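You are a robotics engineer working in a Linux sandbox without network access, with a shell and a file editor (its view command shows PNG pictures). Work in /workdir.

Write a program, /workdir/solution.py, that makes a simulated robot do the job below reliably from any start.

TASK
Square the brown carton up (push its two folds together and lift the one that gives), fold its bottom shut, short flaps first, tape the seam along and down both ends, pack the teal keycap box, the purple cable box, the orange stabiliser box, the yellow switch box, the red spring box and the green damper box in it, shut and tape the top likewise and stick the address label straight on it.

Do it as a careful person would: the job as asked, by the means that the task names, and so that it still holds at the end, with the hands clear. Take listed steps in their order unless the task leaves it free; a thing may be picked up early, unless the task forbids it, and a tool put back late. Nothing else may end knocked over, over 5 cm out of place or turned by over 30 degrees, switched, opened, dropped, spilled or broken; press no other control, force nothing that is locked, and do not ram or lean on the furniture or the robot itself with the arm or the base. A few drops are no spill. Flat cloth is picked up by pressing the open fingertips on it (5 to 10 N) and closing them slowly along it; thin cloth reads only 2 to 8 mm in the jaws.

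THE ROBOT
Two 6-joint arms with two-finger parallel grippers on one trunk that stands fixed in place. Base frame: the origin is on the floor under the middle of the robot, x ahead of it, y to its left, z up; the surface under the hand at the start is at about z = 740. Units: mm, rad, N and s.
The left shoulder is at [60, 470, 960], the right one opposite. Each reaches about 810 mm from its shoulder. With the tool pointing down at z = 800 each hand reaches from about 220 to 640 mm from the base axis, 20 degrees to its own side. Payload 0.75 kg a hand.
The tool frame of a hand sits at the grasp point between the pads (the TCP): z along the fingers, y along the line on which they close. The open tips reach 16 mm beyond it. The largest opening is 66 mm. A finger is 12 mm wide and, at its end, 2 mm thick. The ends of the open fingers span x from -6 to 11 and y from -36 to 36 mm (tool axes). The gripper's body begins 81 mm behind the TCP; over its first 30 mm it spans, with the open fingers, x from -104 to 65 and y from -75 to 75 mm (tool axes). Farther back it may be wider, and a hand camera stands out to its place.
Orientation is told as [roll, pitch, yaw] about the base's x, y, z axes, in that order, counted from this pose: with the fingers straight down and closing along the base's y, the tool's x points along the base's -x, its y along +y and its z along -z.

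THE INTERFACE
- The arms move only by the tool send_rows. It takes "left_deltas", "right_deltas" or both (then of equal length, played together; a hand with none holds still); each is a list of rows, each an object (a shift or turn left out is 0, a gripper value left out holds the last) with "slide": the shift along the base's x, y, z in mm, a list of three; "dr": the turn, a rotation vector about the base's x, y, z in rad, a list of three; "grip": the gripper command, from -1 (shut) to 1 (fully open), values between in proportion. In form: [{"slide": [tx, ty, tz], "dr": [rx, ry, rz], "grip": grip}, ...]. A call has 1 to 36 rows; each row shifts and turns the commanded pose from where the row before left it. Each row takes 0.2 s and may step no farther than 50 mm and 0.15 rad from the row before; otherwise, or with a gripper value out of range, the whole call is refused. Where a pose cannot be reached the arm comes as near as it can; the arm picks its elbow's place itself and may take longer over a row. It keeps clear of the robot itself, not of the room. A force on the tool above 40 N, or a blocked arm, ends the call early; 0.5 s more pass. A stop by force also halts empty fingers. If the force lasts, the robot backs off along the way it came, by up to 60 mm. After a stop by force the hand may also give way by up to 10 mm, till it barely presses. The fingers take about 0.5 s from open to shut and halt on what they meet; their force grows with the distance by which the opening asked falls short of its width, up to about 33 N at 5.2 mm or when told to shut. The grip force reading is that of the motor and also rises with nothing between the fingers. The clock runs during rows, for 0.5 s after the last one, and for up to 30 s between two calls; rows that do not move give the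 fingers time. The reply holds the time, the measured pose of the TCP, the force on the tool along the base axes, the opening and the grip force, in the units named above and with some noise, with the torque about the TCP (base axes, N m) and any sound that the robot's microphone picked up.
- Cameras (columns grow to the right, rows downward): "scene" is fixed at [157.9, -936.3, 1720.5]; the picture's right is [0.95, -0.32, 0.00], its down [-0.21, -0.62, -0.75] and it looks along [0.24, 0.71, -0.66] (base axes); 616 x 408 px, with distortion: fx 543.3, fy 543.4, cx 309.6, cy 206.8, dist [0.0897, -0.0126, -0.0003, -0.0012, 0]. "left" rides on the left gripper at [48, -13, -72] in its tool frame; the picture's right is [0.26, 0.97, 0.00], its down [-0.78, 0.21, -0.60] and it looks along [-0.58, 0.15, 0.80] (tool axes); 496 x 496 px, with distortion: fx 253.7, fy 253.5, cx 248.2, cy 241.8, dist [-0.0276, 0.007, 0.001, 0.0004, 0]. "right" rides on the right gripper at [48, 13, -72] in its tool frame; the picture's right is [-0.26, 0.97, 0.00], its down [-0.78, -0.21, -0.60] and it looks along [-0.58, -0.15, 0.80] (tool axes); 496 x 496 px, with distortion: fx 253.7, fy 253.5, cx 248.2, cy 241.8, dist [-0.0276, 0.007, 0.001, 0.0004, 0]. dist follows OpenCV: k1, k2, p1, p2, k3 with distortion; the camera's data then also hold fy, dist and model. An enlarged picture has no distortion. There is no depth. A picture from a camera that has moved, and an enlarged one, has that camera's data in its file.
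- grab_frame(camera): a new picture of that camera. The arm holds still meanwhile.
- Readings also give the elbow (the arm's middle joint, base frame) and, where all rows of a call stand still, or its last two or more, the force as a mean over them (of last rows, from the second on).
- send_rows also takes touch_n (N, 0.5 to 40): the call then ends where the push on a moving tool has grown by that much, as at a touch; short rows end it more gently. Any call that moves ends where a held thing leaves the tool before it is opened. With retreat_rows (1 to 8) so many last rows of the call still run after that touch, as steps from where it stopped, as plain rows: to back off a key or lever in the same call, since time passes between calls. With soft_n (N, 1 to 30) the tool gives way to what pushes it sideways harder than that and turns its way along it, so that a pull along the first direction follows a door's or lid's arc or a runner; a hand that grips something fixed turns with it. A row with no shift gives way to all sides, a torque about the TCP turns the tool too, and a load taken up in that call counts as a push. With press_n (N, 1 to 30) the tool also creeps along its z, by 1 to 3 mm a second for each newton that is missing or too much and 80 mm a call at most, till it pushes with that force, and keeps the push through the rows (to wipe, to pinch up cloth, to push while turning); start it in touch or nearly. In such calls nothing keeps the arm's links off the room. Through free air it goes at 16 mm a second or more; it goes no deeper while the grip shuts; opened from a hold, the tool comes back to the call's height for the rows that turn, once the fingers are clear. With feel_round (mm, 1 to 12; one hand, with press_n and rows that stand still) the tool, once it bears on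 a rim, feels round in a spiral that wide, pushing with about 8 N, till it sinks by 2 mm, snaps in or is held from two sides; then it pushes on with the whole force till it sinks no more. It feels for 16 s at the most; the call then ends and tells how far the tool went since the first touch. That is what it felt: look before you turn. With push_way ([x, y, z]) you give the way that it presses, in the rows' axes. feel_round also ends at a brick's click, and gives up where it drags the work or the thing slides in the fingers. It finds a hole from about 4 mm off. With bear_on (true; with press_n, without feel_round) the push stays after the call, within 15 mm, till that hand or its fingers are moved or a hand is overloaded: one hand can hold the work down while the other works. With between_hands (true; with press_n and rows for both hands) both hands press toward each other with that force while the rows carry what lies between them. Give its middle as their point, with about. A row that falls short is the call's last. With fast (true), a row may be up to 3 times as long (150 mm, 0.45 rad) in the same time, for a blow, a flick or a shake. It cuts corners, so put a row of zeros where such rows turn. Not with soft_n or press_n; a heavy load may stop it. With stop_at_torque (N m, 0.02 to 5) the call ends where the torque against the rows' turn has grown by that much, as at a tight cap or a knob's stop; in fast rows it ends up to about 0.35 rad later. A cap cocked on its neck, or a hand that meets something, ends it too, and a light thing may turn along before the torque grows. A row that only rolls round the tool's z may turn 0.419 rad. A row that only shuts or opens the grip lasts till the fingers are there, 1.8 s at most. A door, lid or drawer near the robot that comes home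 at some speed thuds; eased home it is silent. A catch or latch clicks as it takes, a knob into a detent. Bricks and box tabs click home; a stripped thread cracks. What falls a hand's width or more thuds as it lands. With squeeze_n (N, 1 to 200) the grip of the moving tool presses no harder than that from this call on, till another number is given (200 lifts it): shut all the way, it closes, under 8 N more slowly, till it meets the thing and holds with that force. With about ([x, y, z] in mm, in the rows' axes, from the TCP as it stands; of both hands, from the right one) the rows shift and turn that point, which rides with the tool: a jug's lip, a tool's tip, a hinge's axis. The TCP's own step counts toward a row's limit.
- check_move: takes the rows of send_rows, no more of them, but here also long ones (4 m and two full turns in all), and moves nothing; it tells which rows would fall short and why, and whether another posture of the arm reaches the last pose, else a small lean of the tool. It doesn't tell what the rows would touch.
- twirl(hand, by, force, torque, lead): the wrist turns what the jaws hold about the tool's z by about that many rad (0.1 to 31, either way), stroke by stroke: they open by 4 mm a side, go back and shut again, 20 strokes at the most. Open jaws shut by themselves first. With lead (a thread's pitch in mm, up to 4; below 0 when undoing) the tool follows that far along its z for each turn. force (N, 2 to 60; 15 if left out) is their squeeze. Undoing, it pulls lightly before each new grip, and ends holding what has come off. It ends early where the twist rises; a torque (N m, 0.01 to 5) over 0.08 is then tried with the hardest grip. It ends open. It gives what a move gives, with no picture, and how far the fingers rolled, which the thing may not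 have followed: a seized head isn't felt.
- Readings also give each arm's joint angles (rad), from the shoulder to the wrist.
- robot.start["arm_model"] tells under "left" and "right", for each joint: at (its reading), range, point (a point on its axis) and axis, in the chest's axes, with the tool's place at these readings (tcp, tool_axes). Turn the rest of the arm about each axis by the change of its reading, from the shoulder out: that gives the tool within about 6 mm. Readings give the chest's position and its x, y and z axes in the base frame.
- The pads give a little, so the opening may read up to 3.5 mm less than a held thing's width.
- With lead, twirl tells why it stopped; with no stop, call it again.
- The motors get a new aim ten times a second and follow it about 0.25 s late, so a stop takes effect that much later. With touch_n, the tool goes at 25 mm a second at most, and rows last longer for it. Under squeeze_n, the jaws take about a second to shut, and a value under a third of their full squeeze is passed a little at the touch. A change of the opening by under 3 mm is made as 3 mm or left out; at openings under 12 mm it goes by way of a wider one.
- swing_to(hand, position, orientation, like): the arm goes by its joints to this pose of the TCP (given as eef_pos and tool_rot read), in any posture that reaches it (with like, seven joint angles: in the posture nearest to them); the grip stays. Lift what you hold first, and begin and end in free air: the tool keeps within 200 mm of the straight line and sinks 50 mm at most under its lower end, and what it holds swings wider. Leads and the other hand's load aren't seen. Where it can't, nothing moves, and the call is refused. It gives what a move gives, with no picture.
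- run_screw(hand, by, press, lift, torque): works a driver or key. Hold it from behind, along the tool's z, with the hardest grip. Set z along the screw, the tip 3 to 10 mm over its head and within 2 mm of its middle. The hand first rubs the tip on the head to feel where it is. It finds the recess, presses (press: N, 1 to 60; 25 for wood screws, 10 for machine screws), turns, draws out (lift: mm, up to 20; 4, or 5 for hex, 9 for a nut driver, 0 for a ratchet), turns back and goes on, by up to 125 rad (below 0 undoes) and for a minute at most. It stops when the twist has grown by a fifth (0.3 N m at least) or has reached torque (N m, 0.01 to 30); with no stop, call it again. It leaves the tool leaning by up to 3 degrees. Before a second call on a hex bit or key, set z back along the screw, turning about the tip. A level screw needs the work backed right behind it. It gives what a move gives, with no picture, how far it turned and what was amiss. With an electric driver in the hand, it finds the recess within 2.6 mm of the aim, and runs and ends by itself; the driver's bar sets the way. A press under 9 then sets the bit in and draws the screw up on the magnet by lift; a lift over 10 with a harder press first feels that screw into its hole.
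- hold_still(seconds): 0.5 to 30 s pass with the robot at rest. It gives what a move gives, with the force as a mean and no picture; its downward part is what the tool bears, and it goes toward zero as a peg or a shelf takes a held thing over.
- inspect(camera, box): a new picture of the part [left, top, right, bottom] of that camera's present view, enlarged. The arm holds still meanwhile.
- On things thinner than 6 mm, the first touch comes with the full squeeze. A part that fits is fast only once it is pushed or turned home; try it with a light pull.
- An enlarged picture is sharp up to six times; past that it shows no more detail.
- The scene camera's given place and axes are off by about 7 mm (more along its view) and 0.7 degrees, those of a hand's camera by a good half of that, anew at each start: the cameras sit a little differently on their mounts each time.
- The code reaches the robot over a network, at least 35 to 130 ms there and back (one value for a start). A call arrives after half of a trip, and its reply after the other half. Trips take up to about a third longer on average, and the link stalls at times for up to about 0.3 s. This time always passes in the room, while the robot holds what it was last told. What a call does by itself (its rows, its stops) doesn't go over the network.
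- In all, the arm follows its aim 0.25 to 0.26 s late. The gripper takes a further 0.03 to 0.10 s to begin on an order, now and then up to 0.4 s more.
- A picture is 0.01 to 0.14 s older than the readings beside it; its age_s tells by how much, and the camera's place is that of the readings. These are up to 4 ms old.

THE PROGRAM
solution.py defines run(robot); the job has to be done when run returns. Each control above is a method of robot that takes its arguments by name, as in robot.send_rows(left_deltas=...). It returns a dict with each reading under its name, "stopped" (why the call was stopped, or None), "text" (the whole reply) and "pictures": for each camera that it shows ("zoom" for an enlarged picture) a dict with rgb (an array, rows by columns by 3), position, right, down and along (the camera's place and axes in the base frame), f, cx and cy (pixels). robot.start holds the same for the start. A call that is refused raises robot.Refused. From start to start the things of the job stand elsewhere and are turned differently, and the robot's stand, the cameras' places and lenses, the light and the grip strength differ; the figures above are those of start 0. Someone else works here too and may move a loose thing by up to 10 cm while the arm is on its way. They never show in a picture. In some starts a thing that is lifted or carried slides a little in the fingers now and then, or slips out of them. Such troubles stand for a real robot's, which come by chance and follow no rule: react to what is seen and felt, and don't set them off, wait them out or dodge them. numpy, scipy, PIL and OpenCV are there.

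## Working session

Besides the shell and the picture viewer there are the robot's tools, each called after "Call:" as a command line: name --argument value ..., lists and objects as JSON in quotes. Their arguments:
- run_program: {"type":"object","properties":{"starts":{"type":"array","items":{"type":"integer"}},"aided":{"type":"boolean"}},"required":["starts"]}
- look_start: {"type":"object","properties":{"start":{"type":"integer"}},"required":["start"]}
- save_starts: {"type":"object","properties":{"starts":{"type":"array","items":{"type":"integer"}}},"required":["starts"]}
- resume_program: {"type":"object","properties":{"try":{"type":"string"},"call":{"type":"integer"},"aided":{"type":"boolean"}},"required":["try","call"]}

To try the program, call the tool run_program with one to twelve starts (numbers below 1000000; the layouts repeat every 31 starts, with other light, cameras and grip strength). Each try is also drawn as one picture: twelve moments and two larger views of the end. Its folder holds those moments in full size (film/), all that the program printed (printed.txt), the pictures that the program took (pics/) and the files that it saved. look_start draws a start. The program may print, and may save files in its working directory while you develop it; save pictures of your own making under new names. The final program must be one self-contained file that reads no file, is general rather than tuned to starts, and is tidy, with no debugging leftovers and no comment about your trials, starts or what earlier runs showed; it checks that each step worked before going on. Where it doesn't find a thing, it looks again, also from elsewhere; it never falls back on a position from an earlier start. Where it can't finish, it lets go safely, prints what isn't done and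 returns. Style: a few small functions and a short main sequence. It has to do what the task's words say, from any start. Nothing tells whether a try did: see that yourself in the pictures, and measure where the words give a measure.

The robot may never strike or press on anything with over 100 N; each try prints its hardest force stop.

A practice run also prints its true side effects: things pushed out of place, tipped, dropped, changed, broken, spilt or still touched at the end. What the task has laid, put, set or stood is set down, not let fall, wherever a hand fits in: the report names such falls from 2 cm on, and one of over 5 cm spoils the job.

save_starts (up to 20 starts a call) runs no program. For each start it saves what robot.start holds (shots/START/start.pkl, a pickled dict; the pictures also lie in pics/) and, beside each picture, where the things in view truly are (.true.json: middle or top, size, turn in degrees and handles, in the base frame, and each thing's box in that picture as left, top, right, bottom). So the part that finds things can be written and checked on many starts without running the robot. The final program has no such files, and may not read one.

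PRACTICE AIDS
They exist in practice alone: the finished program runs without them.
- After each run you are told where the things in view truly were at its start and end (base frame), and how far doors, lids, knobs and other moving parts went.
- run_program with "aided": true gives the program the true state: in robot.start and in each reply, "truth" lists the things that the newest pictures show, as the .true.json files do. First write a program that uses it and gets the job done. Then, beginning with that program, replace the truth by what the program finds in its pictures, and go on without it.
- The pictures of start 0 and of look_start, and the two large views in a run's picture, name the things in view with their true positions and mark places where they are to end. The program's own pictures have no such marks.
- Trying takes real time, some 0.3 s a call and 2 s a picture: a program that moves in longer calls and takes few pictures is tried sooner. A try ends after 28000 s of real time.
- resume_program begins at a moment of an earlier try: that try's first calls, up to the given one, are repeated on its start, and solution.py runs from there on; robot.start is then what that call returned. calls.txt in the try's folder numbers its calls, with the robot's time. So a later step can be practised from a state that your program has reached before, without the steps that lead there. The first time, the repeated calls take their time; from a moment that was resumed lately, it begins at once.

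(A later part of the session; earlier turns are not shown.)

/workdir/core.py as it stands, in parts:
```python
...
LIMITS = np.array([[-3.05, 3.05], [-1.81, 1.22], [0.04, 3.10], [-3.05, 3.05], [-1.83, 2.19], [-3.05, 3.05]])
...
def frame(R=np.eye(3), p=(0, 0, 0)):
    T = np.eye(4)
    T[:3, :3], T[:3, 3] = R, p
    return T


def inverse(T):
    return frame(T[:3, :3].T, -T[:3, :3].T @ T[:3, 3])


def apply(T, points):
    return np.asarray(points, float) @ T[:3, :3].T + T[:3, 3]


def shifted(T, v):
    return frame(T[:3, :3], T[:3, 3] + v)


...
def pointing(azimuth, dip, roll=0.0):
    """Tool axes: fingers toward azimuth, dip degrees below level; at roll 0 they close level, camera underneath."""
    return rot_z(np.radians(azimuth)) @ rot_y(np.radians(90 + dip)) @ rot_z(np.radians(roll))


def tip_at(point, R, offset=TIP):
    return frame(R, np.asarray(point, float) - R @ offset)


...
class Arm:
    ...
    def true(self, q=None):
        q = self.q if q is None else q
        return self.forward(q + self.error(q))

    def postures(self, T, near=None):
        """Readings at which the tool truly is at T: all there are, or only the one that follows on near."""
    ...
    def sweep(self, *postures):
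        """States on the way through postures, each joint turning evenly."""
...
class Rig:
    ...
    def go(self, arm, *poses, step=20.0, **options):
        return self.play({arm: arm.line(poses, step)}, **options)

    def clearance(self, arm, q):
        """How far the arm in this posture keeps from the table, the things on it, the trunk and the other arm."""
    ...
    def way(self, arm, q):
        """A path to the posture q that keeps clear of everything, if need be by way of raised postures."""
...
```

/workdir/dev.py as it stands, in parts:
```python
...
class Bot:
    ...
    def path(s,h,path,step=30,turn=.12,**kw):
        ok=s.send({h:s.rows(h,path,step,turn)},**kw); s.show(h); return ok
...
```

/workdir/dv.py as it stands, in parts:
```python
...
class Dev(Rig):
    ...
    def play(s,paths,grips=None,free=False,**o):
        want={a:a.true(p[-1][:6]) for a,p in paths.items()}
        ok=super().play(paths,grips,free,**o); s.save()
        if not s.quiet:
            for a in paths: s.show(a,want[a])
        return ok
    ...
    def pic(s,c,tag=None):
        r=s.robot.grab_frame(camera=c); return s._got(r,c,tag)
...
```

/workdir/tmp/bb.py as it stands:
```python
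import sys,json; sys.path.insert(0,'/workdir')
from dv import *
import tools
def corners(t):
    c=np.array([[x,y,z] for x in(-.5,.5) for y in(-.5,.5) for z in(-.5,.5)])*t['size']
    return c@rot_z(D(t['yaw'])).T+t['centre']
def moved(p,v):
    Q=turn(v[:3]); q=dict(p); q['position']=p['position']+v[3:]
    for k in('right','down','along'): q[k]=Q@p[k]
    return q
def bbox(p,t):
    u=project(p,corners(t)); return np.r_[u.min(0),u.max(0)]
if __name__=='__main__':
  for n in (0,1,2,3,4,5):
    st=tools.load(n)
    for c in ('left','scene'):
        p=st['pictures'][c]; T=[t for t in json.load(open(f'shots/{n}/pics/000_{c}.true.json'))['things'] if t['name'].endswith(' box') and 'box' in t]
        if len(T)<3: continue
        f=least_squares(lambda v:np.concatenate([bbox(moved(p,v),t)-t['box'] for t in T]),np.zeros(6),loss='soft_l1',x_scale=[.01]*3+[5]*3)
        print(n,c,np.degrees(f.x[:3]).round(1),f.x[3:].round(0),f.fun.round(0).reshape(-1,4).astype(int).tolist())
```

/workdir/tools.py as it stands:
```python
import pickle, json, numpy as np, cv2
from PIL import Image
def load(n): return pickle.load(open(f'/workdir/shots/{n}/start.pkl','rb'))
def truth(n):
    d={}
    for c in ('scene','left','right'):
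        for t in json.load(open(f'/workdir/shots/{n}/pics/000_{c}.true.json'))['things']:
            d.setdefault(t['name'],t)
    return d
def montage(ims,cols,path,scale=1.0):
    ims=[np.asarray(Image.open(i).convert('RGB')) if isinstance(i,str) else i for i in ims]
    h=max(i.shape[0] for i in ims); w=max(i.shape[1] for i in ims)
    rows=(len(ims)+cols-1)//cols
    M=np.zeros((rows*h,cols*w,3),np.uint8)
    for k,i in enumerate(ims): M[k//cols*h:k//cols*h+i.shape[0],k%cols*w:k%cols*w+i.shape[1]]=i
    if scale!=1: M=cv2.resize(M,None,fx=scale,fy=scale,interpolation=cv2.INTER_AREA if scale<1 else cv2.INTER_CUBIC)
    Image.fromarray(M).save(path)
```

```bash
cd /workdir; cat > solution.py <<'E'
import sys; sys.path.insert(0,'/workdir')
from dv import *
def run(robot):
    b=Dev(robot); L,R=b.arms; b.quiet=True; rng=np.random.default_rng(5)
    p=robot.start['pictures']['left']; M=inverse(L.told)@frame(np.array([p['right'],p['down'],p['along']]).T,p['position'])
    P=np.array([t['centre'] for t in b.truth if t['name'].endswith(' box')]); data=[]
    b.go(R,shifted(R.true(),[0,-300,50]),free=True)
    def ok(T):
        X=apply(inverse(T@M),P); u=X[:,:2]/X[:,2:]
        return ((X[:,2]>120)&(abs(u[:,0])<.8)&(u[:,1]>-.85)&(u[:,1]<.35)).sum()>=4
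    def rec(tag):
        p=b.pic('left'); data.append(dict(tag=tag,q=L.q.copy(),goal=L.goal.copy(),lag=L.lag.copy(),push=L.push.copy(),F=L.force,told=L.told,cam={k:v for k,v in p.items() if k!='rgb'},truth=b.truth)); pickle.dump(data,open('data.pkl','wb'))
    n=0
    while n<36:
        T=tip_at(rng.uniform([280,0,840],[620,620,1080]),pointing(rng.uniform(-150,150),rng.uniform(0,90),rng.uniform(-180,180)))
        if not ok(T): continue
        qs=[q for q in L.postures(T) if b.clearance(L,q)>70 and np.minimum(q-LIMITS[:,0],LIMITS[:,1]-q).min()>.15]
        if not qs: continue
        q=min(qs,key=lambda q:np.abs(q-L.goal).sum())
        if np.abs(q-L.goal).max()>2.2 and rng.random()<.97: continue
        b.play({L:b.way(L,q)},free=True); rec('free'); n+=1
        if n%12==0:
            for s in (1,-1):
                b.play({L:L.sweep(q+s*.08,q)},free=True); rec('back%d'%s)
E
python3 dry.py 0 | tail -3
```

```text
dry ok 160.2
last unreachable [ 497.  169. 1063.] [] None
```

Call:
run_program --starts '[0,1,5]' --aided true

```text
start 0: the program ran to its end; ended at 170 s after 86 calls; force stops 0; side effects: none; picture: runs/063_start0/film.png
truly, at the start (base frame, mm): brown carton middle [476.0, 90.0, 742.0], turned -90.0 degrees; teal keycap box middle [350.0, 297.0, 758.0], turned -171.0 degrees; brown carton inside top [434.0, 90.0, 823.0], turned -90.0 degrees; purple cable box middle [675.0, 276.0, 758.0], turned -111.0 degrees; orange stabiliser box middle [565.0, 276.0, 758.0], turned -35.0 degrees; yellow switch box middle [327.0, 436.0, 758.0], turned 48.0 degrees; red spring box middle [566.0, 486.0, 758.0], turned 163.0 degrees; green damper box middle [657.0, 169.0, 758.0], turned -115.0 degrees; address label middle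 [561.0, -400.0, 815.0], turned -90.0 degrees; brown carton back bottom flap middle [387.0, -70.0, 751.0], turned to 0.0 degrees (shut 90.0, open 0.0); brown carton front bottom flap middle [387.0, 90.0, 742.0], turned to 0.0 degrees (shut 90.0, open 0.0); brown carton left bottom flap middle [391.0, 125.0, 748.0], turned to 0.0 degrees (shut 90.0, open 0.0); brown carton right bottom flap middle [391.0, -105.0, 745.0], turned to -0.0 degrees (shut 90.0, open 0.0); brown carton back wall middle [476.0, -70.0, 751.0], turned to 178.0 degrees (shut 90.0, open 0.0); brown carton left wall middle [476.0, 125.0, 748.0], turned to 2.0 degrees (shut 90.0, open 0.0); brown carton right wall middle [476.0, -105.0, 745.0], turned to 2.0 degrees (shut 90.0, open 0.0)
truly, at the end (base frame, mm): teal keycap box middle [350.0, 297.0, 758.0], turned -171.0 degrees; brown carton inside top [434.0, 90.0, 823.0], turned -90.0 degrees; purple cable box middle [675.0, 276.0, 758.0], turned -111.0 degrees; orange stabiliser box middle [565.0, 276.0, 758.0], turned -35.0 degrees; yellow switch box middle [327.0, 436.0, 758.0], turned 48.0 degrees; red spring box middle [566.0, 486.0, 758.0], turned 163.0 degrees; green damper box middle [657.0, 169.0, 758.0], turned -115.0 degrees; address label middle [561.0, -400.0, 815.0], turned -90.0 degrees; brown carton left wall middle [476.0, 125.0, 748.0], turned to 2.0 degrees (shut 90.0, open 0.0); brown carton left bottom flap middle [391.0, 125.0, 748.0], turned to 0.0 degrees (shut 90.0, open 0.0); brown carton front bottom flap middle [387.0, 90.0, 742.0], turned to 0.0 degrees (shut 90.0, open 0.0); brown carton left top flap middle [561.0, 125.0, 748.0], turned to 0.0 degrees (shut 90.0, open 0.0); brown carton front top flap middle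 [565.0, 90.0, 742.0], turned to 0.0 degrees (shut 90.0, open 0.0); blue tape gun middle [495.0, -271.0, 769.0], turned 10.0 degrees; brown carton right bottom flap middle [391.0, -105.0, 745.0], turned to -0.0 degrees (shut 90.0, open 0.0); brown carton back wall middle [476.0, -70.0, 751.0], turned to 178.0 degrees (shut 90.0, open 0.0)
truly, parts that move: brown carton back bottom flap turns from 90 (shut) to 0 (open) degrees: 0 at the start, 0 to 0 on the way, 0 at the end; brown carton front bottom flap turns from 90 (shut) to 0 (open) degrees: 0 at the start, 0 to 0 on the way, 0 at the end; brown carton left bottom flap turns from 90 (shut) to 0 (open) degrees: 0 at the start, 0 to 0 on the way, 0 at the end; brown carton right bottom flap turns from 90 (shut) to 0 (open) degrees: -0 at the start, -0 to -0 on the way, -0 at the end; brown carton back wall turns from 90 (shut) to 0 (open) degrees: 178 at the start, 178 to 178 on the way, 178 at the end; brown carton left wall turns from 90 (shut) to 0 (open) degrees: 2 at the start, 2 to 2 on the way, 2 at the end; brown carton right wall turns from 90 (shut) to 0 (open) degrees: 2 at the start, 2 to 2 on the way, 2 at the end; brown carton back top flap turns from 90 (shut) to 0 (open) degrees: 0 at the start, 0 to 0 on the way, 0 at the end

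start 1: the program ran to its end; ended at 156 s after 85 calls; force stops 0; side effects: none; picture: runs/063_start1/film.png
truly, at the start (base frame, mm): brown carton middle [421.0, 91.0, 742.0], turned -88.0 degrees; teal keycap box middle [371.0, 348.0, 758.0], turned 3.0 degrees; brown carton inside top [379.0, 89.0, 823.0], turned -88.0 degrees; purple cable box middle [623.0, 325.0, 758.0], turned 100.0 degrees; orange stabiliser box middle [435.0, 434.0, 758.0], turned 8.0 degrees; yellow switch box middle [473.0, 296.0, 758.0], turned 80.0 degrees; red spring box middle [538.0, 451.0, 758.0], turned -35.0 degrees; green damper box middle [685.0, 430.0, 758.0], turned 128.0 degrees; address label middle [460.0, -418.0, 815.0], turned -95.0 degrees; brown carton front bottom flap middle [332.0, 88.0, 742.0], turned to 0.0 degrees (shut 90.0, open 0.0); brown carton left bottom flap middle [335.0, 123.0, 748.0], turned to 0.0 degrees (shut 90.0, open 0.0); brown carton back bottom flap middle [338.0, -72.0, 751.0], turned to 0.0 degrees (shut 90.0, open 0.0); brown carton left wall middle [420.0, 126.0, 748.0], turned to 2.0 degrees (shut 90.0, open 0.0); brown carton back wall middle [426.0, -69.0, 751.0], turned to 178.0 degrees (shut 90.0, open 0.0); brown carton left top flap middle [505.0, 129.0, 748.0], turned to 0.0 degrees (shut 90.0, open 0.0); brown carton front top flap middle [510.0, 94.0, 742.0], turned to 0.0 degrees (shut 90.0, open 0.0)
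truly, at the end (base frame, mm): teal keycap box middle [371.0, 348.0, 758.0], turned 3.0 degrees; purple cable box middle [623.0, 325.0, 758.0], turned 100.0 degrees; orange stabiliser box middle [435.0, 434.0, 758.0], turned 8.0 degrees; yellow switch box middle [473.0, 296.0, 758.0], turned 80.0 degrees; red spring box middle [538.0, 451.0, 758.0], turned -35.0 degrees; green damper box middle [685.0, 430.0, 758.0], turned 128.0 degrees; address label middle [460.0, -418.0, 815.0], turned -95.0 degrees; brown carton left bottom flap middle [335.0, 123.0, 748.0], turned to 0.0 degrees (shut 90.0, open 0.0); brown carton left wall middle [420.0, 126.0, 748.0], turned to 2.0 degrees (shut 90.0, open 0.0); brown carton left top flap middle [505.0, 129.0, 748.0], turned to 0.0 degrees (shut 90.0, open 0.0); brown carton front bottom flap middle [332.0, 88.0, 742.0], turned to 0.0 degrees (shut 90.0, open 0.0); brown carton right bottom flap middle [343.0, -107.0, 745.0], turned to -0.0 degrees (shut 90.0, open 0.0); brown carton back bottom flap middle [338.0, -72.0, 751.0], turned to 0.0 degrees (shut 90.0, open 0.0); brown carton front top flap middle [510.0, 94.0, 742.0], turned to 0.0 degrees (shut 90.0, open 0.0); brown carton right wall middle [427.0, -104.0, 745.0], turned to 2.0 degrees (shut 90.0, open 0.0); label feeder middle [486.0, -420.0, 777.0], turned -95.0 degrees
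truly, parts that move: brown carton front bottom flap turns from 90 (shut) to 0 (open) degrees: 0 at the start, 0 to 0 on the way, 0 at the end; brown carton left bottom flap turns from 90 (shut) to 0 (open) degrees: 0 at the start, 0 to 0 on the way, 0 at the end; brown carton back bottom flap turns from 90 (shut) to 0 (open) degrees: 0 at the start, 0 to 0 on the way, 0 at the end; brown carton left wall turns from 90 (shut) to 0 (open) degrees: 2 at the start, 2 to 2 on the way, 2 at the end; brown carton back wall turns from 90 (shut) to 0 (open) degrees: 178 at the start, 178 to 178 on the way, 178 at the end; brown carton left top flap turns from 90 (shut) to 0 (open) degrees: 0 at the start, 0 to 0 on the way, 0 at the end; brown carton front top flap turns from 90 (shut) to 0 (open) degrees: 0 at the start, 0 to 0 on the way, 0 at the end; brown carton back top flap turns from 90 (shut) to 0 (open) degrees: 0 at the start, 0 to 0 on the way, 0 at the end
   >> left hand out of reach, approached as far as the arm can: row 9 (row 9: the arm can't take that pose from this

start 5: the program ran to its end; ended at 165 s after 85 calls; force stops 0; side effects: none; picture: runs/063_start5/film.png
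truly, at the start (base frame, mm): brown carton middle [351.0, 134.0, 742.0], turned -90.0 degrees; teal keycap box middle [361.0, 358.0, 758.0], turned 1.0 degrees; brown carton inside top [309.0, 134.0, 823.0], turned -90.0 degrees; purple cable box middle [460.0, 324.0, 758.0], turned -112.0 degrees; orange stabiliser box middle [566.0, 410.0, 758.0], turned 97.0 degrees; yellow switch box middle [692.0, 445.0, 758.0], turned 4.0 degrees; red spring box middle [462.0, 434.0, 758.0], turned 151.0 degrees; green damper box middle [331.0, 439.0, 758.0], turned 68.0 degrees; address label middle [524.0, -386.0, 815.0], turned -90.0 degrees; brown carton back bottom flap middle [260.0, -25.0, 751.0], turned to 0.0 degrees (shut 90.0, open 0.0); brown carton back wall middle [349.0, -26.0, 751.0], turned to 178.0 degrees (shut 90.0, open 0.0); brown carton right bottom flap middle [264.0, -60.0, 745.0], turned to -0.0 degrees (shut 90.0, open 0.0); brown carton right wall middle [349.0, -61.0, 745.0], turned to 2.0 degrees (shut 90.0, open 0.0); brown carton back top flap middle [438.0, -27.0, 751.0], turned to 0.0 degrees (shut 90.0, open 0.0); brown carton front bottom flap middle [262.0, 135.0, 742.0], turned to 0.0 degrees (shut 90.0, open 0.0); brown carton right top flap middle [434.0, -62.0, 745.0], turned to -0.0 degrees (shut 90.0, open 0.0)
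truly, at the end (base frame, mm): brown carton middle [351.0, 134.0, 742.0], turned -90.0 degrees; teal keycap box middle [361.0, 358.0, 758.0], turned 1.0 degrees; purple cable box middle [460.0, 324.0, 758.0], turned -112.0 degrees; orange stabiliser box middle [566.0, 410.0, 758.0], turned 97.0 degrees; yellow switch box middle [692.0, 445.0, 758.0], turned 4.0 degrees; red spring box middle [462.0, 434.0, 758.0], turned 151.0 degrees; green damper box middle [331.0, 439.0, 758.0], turned 68.0 degrees; address label middle [524.0, -386.0, 815.0], turned -90.0 degrees; brown carton left wall middle [351.0, 169.0, 748.0], turned to 2.0 degrees (shut 90.0, open 0.0); brown carton left top flap middle [436.0, 168.0, 748.0], turned to 0.0 degrees (shut 90.0, open 0.0); brown carton left bottom flap middle [266.0, 170.0, 748.0], turned to 0.0 degrees (shut 90.0, open 0.0); brown carton front top flap middle [439.0, 133.0, 742.0], turned to 0.0 degrees (shut 90.0, open 0.0); brown carton front bottom flap middle [262.0, 135.0, 742.0], turned to 0.0 degrees (shut 90.0, open 0.0); brown carton back wall middle [349.0, -26.0, 751.0], turned to 178.0 degrees (shut 90.0, open 0.0); brown carton back top flap middle [438.0, -27.0, 751.0], turned to 0.0 degrees (shut 90.0, open 0.0); brown carton back bottom flap middle [260.0, -25.0, 751.0], turned to 0.0 degrees (shut 90.0, open 0.0)
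truly, parts that move: brown carton back bottom flap turns from 90 (shut) to 0 (open) degrees: 0 at the start, 0 to 0 on the way, 0 at the end; brown carton back wall turns from 90 (shut) to 0 (open) degrees: 178 at the start, 178 to 178 on the way, 178 at the end; brown carton right bottom flap turns from 90 (shut) to 0 (open) degrees: -0 at the start, -0 to -0 on the way, -0 at the end; brown carton right wall turns from 90 (shut) to 0 (open) degrees: 2 at the start, 2 to 2 on the way, 2 at the end; brown carton back top flap turns from 90 (shut) to 0 (open) degrees: 0 at the start, 0 to 0 on the way, 0 at the end; brown carton front bottom flap turns from 90 (shut) to 0 (open) degrees: 0 at the start, 0 to 0 on the way, 0 at the end; brown carton right top flap turns from 90 (shut) to 0 (open) degrees: -0 at the start, -0 to -0 on the way, -0 at the end; brown carton left bottom flap turns from 90 (shut) to 0 (open) degrees: 0 at the start, 0 to 0 on the way, 0 at the end
```

```bash
cd /workdir; ls -la --time-style=full-iso runs/06[345]*/data.pkl runs/06[345]*/pics/000_left.png runs/06[345]*/pics/00[1-4]*.png | cut -c30-
```

```text
54 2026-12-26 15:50:52.439391795 +0000 runs/063_start0/data.pkl
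26 1970-01-01 00:00:00.000000000 +0000 runs/063_start0/pics/000_left.png
71 1970-01-01 00:00:00.000000000 +0000 runs/063_start0/pics/004_left.png
46 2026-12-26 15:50:34.241749309 +0000 runs/063_start1/data.pkl
59 1970-01-01 00:00:00.000000000 +0000 runs/063_start1/pics/000_left.png
42 1970-01-01 00:00:00.000000000 +0000 runs/063_start1/pics/004_left.png
91 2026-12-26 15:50:47.913802488 +0000 runs/063_start5/data.pkl
49 1970-01-01 00:00:00.000000000 +0000 runs/063_start5/pics/000_left.png
95 1970-01-01 00:00:00.000000000 +0000 runs/063_start5/pics/004_left.png
```

```bash
cd /workdir; cat > tmp/cal1.py <<'E'
import sys,json; sys.path.insert(0,'/workdir'); sys.path.insert(0,'/workdir/tmp')
from dv import *
from bb import *
import tools
def camframe(p): return frame(np.array([p['right'],p['down'],p['along']]).T,p['position'])
def load(run,n):
    data=pickle.load(open(f'/workdir/runs/{run}_start{n}/data.pkl','rb')); out=[]
    for d in data:
        p=d['cam']; T=[t for t in d['truth'] if t['name'].endswith(' box') and 'box' in t]
        T=[t for t in T if (apply(inverse(camframe(p)),corners(t))[:,2]>30).all()]
        if len(T)<3: continue
        def res(v): return np.concatenate([bbox(moved(p,v),t)-t['box']+[0.25,.25,-.25,-.25] for t in T])
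        f=least_squares(res,np.zeros(6),loss='soft_l1',x_scale=[.01]*3+[5]*3)
        f=least_squares(res,f.x,loss='cauchy',f_scale=.7,x_scale=[.01]*3+[5]*3)
        ok=abs(f.fun)<1.5
        if ok.sum()<10: continue
        J=np.array([(res(f.x+e)-f.fun)/np.abs(e).sum() for e in np.diag([1e-4]*3+[.01]*3)]).T[ok]
        d['C']=camframe(moved(p,f.x)); d['v']=f.x; d['W']=np.linalg.cholesky(J.T@J/.45**2).T; d['n']=ok.sum(); out.append(d)
    return out
if __name__=='__main__':
  A={n:load('063',n) for n in (0,1,5)}; pickle.dump(A,open('/workdir/tmp/cal.pkl','wb'))
  for d in A[0]:
    M=inverse(d['told'])@camframe(d['cam']); T=d['C']@inverse(M)
    print(d['tag'][:5],np.degrees(d['q']).round(0),'rot',np.degrees(d['told'][:3,:3].T@d['v'][:3]).round(1),'tcp',(T[:3,3]-d['told'][:3,3]).round(0),d['n'])
E
python3 tmp/cal1.py
```

```text
(no output)
```

```bash
cd /workdir; python3 - <<'E'
import pickle
d=pickle.load(open('runs/063_start0/data.pkl','rb'))
print(len(d)); print([(t['name'],t.get('box')) for t in d[3]['truth']][:8]); print(d[3]['cam'])
E
ls runs/063_start0/pics | head -8
```

```text
42
[('brown carton', None), ('teal keycap box', None), ('brown carton inside', None), ('purple cable box', None), ('orange stabiliser box', None), ('yellow switch box', None), ('red spring box', None), ('green damper box', None)]
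{'position': array([424.9, 424.6, 997.4]), 'right': array([-0.9044, -0.4107, -0.1158]), 'down': array([-0.3983,  0.9099, -0.1159]), 'along': array([ 0.1529, -0.0588, -0.9865]), 'f': 253.7, 'cx': 248.2, 'cy': 241.8, 'fy': 253.5, 'dist': array([-0.0276,  0.007 ,  0.001 ,  0.0004,  0.    ]), 'model': 'radial', 'age_s': 0.037}
000_left.json
000_left.png
000_right.json
000_right.png
000_scene.json
000_scene.png
004_left.json
004_left.png
```

```bash
cd /workdir; python3 -c "
import tools,glob
ims=[]
for n in (0,1,5):
    f=sorted(glob.glob(f'runs/063_start{n}/pics/*_left.png')); ims+=f[0:40:10]
tools.montage(ims,4,'tmp/m.png',0.85)"
```

```text
(no output)
```

View /workdir/tmp/m.png

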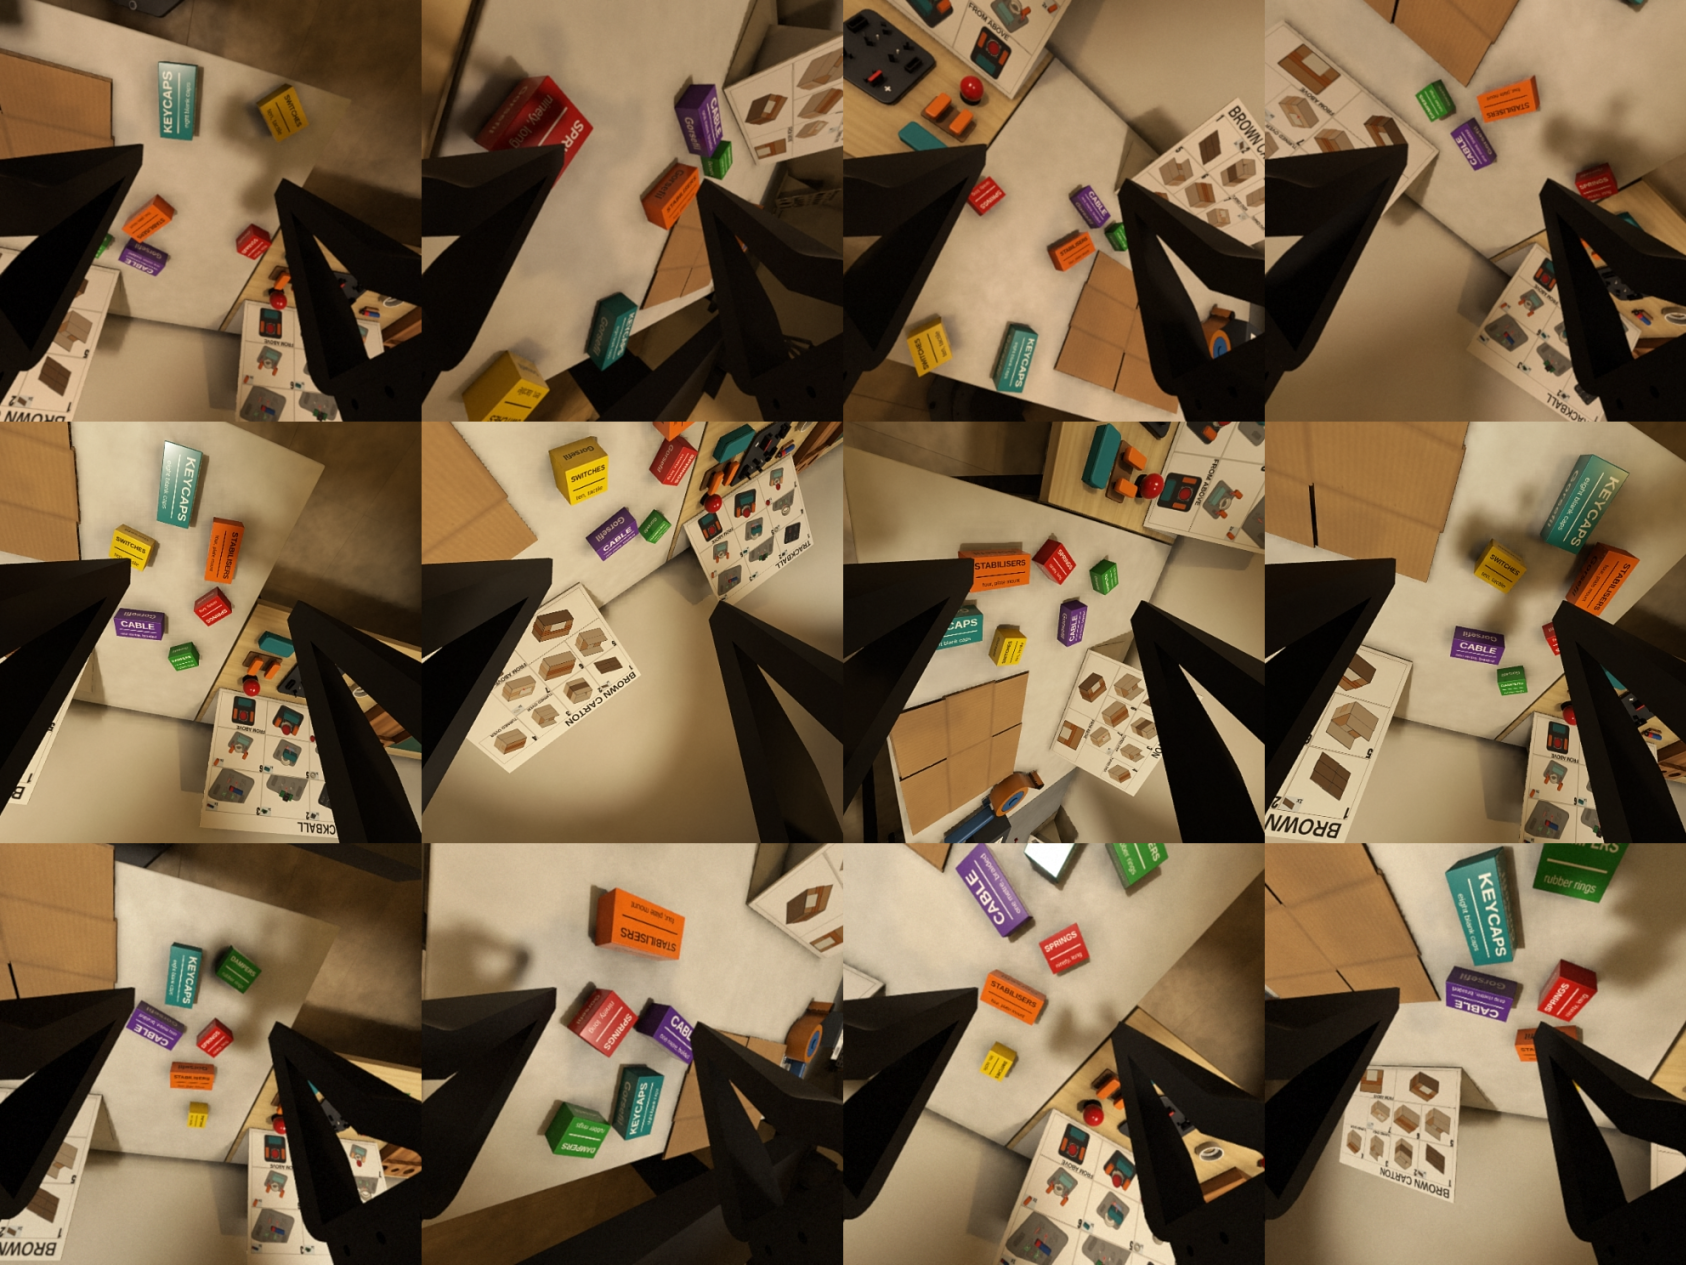

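```bash
cd /workdir; cat > tmp/col.py <<'E'
import sys,json; sys.path.insert(0,'/workdir'); sys.path.insert(0,'/workdir/tmp')
from dv import *
import tools
print(cv2.__version__,hasattr(cv2,'SIFT_create'))
ims=[]
for n in (0,1,5,9):
    st=tools.load(n); im=st['pictures']['left']['rgb']; T=[t for t in json.load(open(f'shots/{n}/pics/000_left.true.json'))['things'] if t['name'].startswith('orange') and 'box' in t]
    if T: b=T[0]['box']; cx,cy=np.clip([(b[0]+b[2])//2,(b[1]+b[3])//2],50,440); ims.append(cv2.resize(im[cy-50:cy+50,cx-50:cx+50],None,fx=4,fy=4,interpolation=cv2.INTER_NEAREST))
for n in range(0,31,4):
    ims.append(cv2.resize(tools.load(n)['pictures']['scene']['rgb'],(400,265),interpolation=cv2.INTER_AREA))
tools.montage(ims,4,'tmp/m.png')
E
python3 tmp/col.py
```

```text
4.12.0 True
```

View /workdir/tmp/m.png

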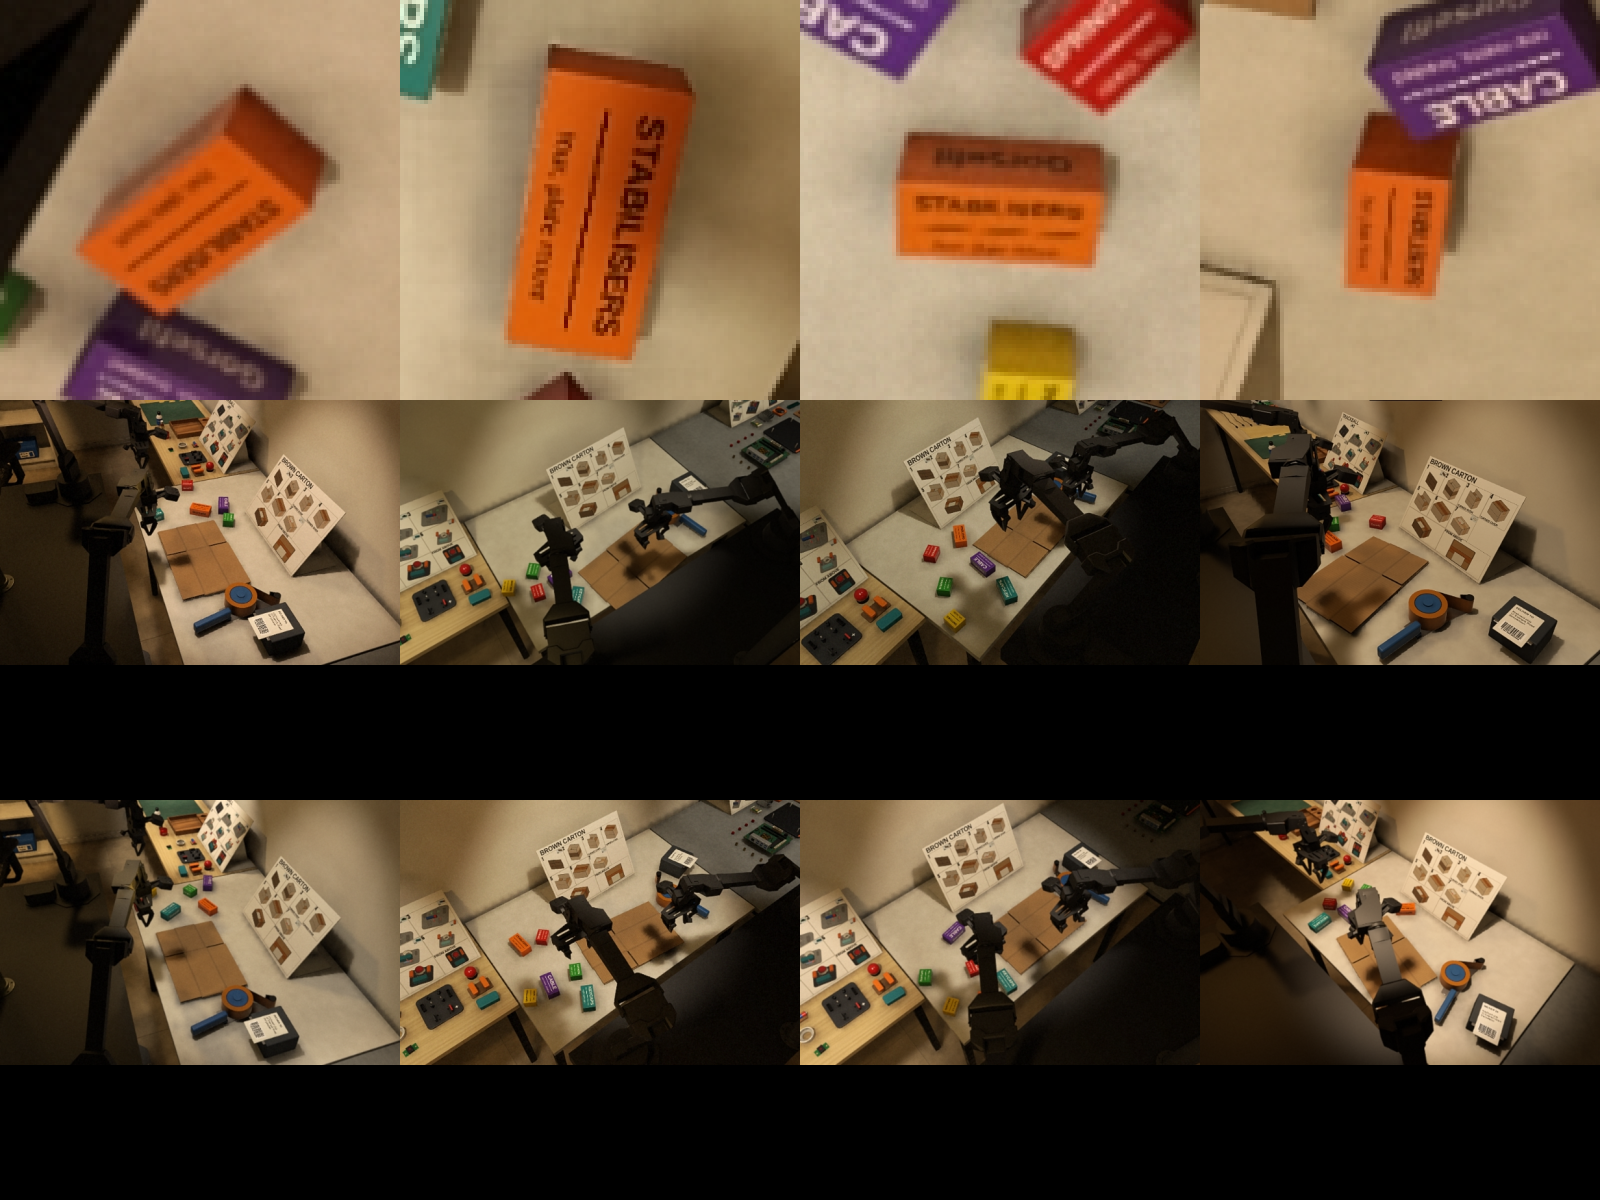

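```bash
cd /workdir; cat > tmp/col2.py <<'E'
import sys,json; sys.path.insert(0,'/workdir'); sys.path.insert(0,'/workdir/tmp')
from dv import *
import tools
S={}; W=[]
def white(im):
    f=im[::4,::4].reshape(-1,3).astype(float)+1; f=f[f.min(1)>np.percentile(f.min(1),75)]
    c=np.log(f/f[:,1:2]); return np.exp(np.median(c,0))*np.median(f[:,1])
for n in range(31):
    st=tools.load(n)
    for c in ('left','right','scene'):
        im=st['pictures'][c]['rgb']; w=white(im); W.append((n,c,w))
        f=(im/w).astype(np.float32); hsv=cv2.cvtColor(f,cv2.COLOR_RGB2HSV)
        for t in json.load(open(f'shots/{n}/pics/000_{c}.true.json'))['things']:
            if 'box' not in t: continue
            nm=t['name'].split()[0] if t['name'].endswith(' box') else 'carton' if t['name'].endswith('back wall') else None
            if not nm: continue
            b=t['box']; h=hsv[b[1]:b[3],b[0]:b[2]].reshape(-1,3); h=h[(h[:,1]>(.15 if nm=='carton' else .4))&(h[:,2]>.15)]
            if len(h)>150: 
                hh=(h[:,0]+30)%360-30; m=np.median(hh); k=abs(hh-m)<15
                if k.sum()>50: S.setdefault(nm,[]).append([m,*np.percentile(hh[k],[10,90]),*np.percentile(h[k,1],[10,50,90]),*np.percentile(h[k,2],[10,90])])
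for k,v in S.items(): v=np.array(v); print(k,len(v)); print(np.percentile(v,[3,50,97],axis=0).round(2))
W=np.array([w[2] for w in W]); print(np.percentile(np.c_[W[:,0]/W[:,1],W[:,2]/W[:,1],W[:,1]],[0,10,50,90,100],axis=0))
E
python3 tmp/col2.py
```

```text
teal 57
[[163.08 153.89 173.13   0.41   0.48   0.58   0.19   0.37]
 [183.79 178.79 188.49   0.45   0.59   0.7    0.47   0.76]
 [189.71 186.9  193.14   0.6    0.7    0.8    0.69   1.01]]
purple 61
[[262.81 258.86 268.12   0.42   0.5    0.58   0.21   0.34]
 [267.64 263.5  273.77   0.44   0.57   0.66   0.31   0.83]
 [286.03 274.93 296.87   0.5    0.64   0.71   0.64   0.99]]
orange 62
[[20.36 17.06 23.28  0.49  0.74  0.88  0.27  0.85]
 [22.83 18.97 25.04  0.61  0.84  0.97  0.51  1.11]
 [25.28 20.88 27.56  0.7   0.9   1.    0.65  1.17]]
yellow 57
[[42.31 38.1  44.12  0.45  0.67  0.85  0.28  0.71]
 [47.68 42.83 51.2   0.58  0.87  1.    0.53  1.1 ]
 [51.64 46.8  54.7   0.68  0.93  1.    0.69  1.2 ]]
red 60
[[ 2.09 -0.8   6.03  0.46  0.65  0.81  0.27  0.58]
 [ 5.16  1.9   9.71  0.5   0.78  0.91  0.42  1.  ]
 [ 9.07  4.28 17.93  0.58  0.89  1.    0.69  1.12]]
green 55
[[105.34  96.84 113.46   0.44   0.54   0.65   0.22   0.6 ]
 [110.8  103.24 116.72   0.47   0.65   0.74   0.31   0.74]
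 [116.05 111.11 121.51   0.53   0.73   0.83   0.54   0.86]]
carton 62
[[31.18 28.74 32.43  0.4   0.45  0.49  0.23  0.71]
 [32.   30.58 33.58  0.45  0.49  0.66  0.42  0.79]
 [32.98 31.6  34.81  0.48  0.64  0.78  0.68  0.85]]
[[  1.05   0.72 120.  ]
 [  1.08   0.76 141.  ]
 [  1.12   0.79 162.  ]
 [  1.15   0.82 183.  ]
 [  1.2    0.86 215.  ]]
```

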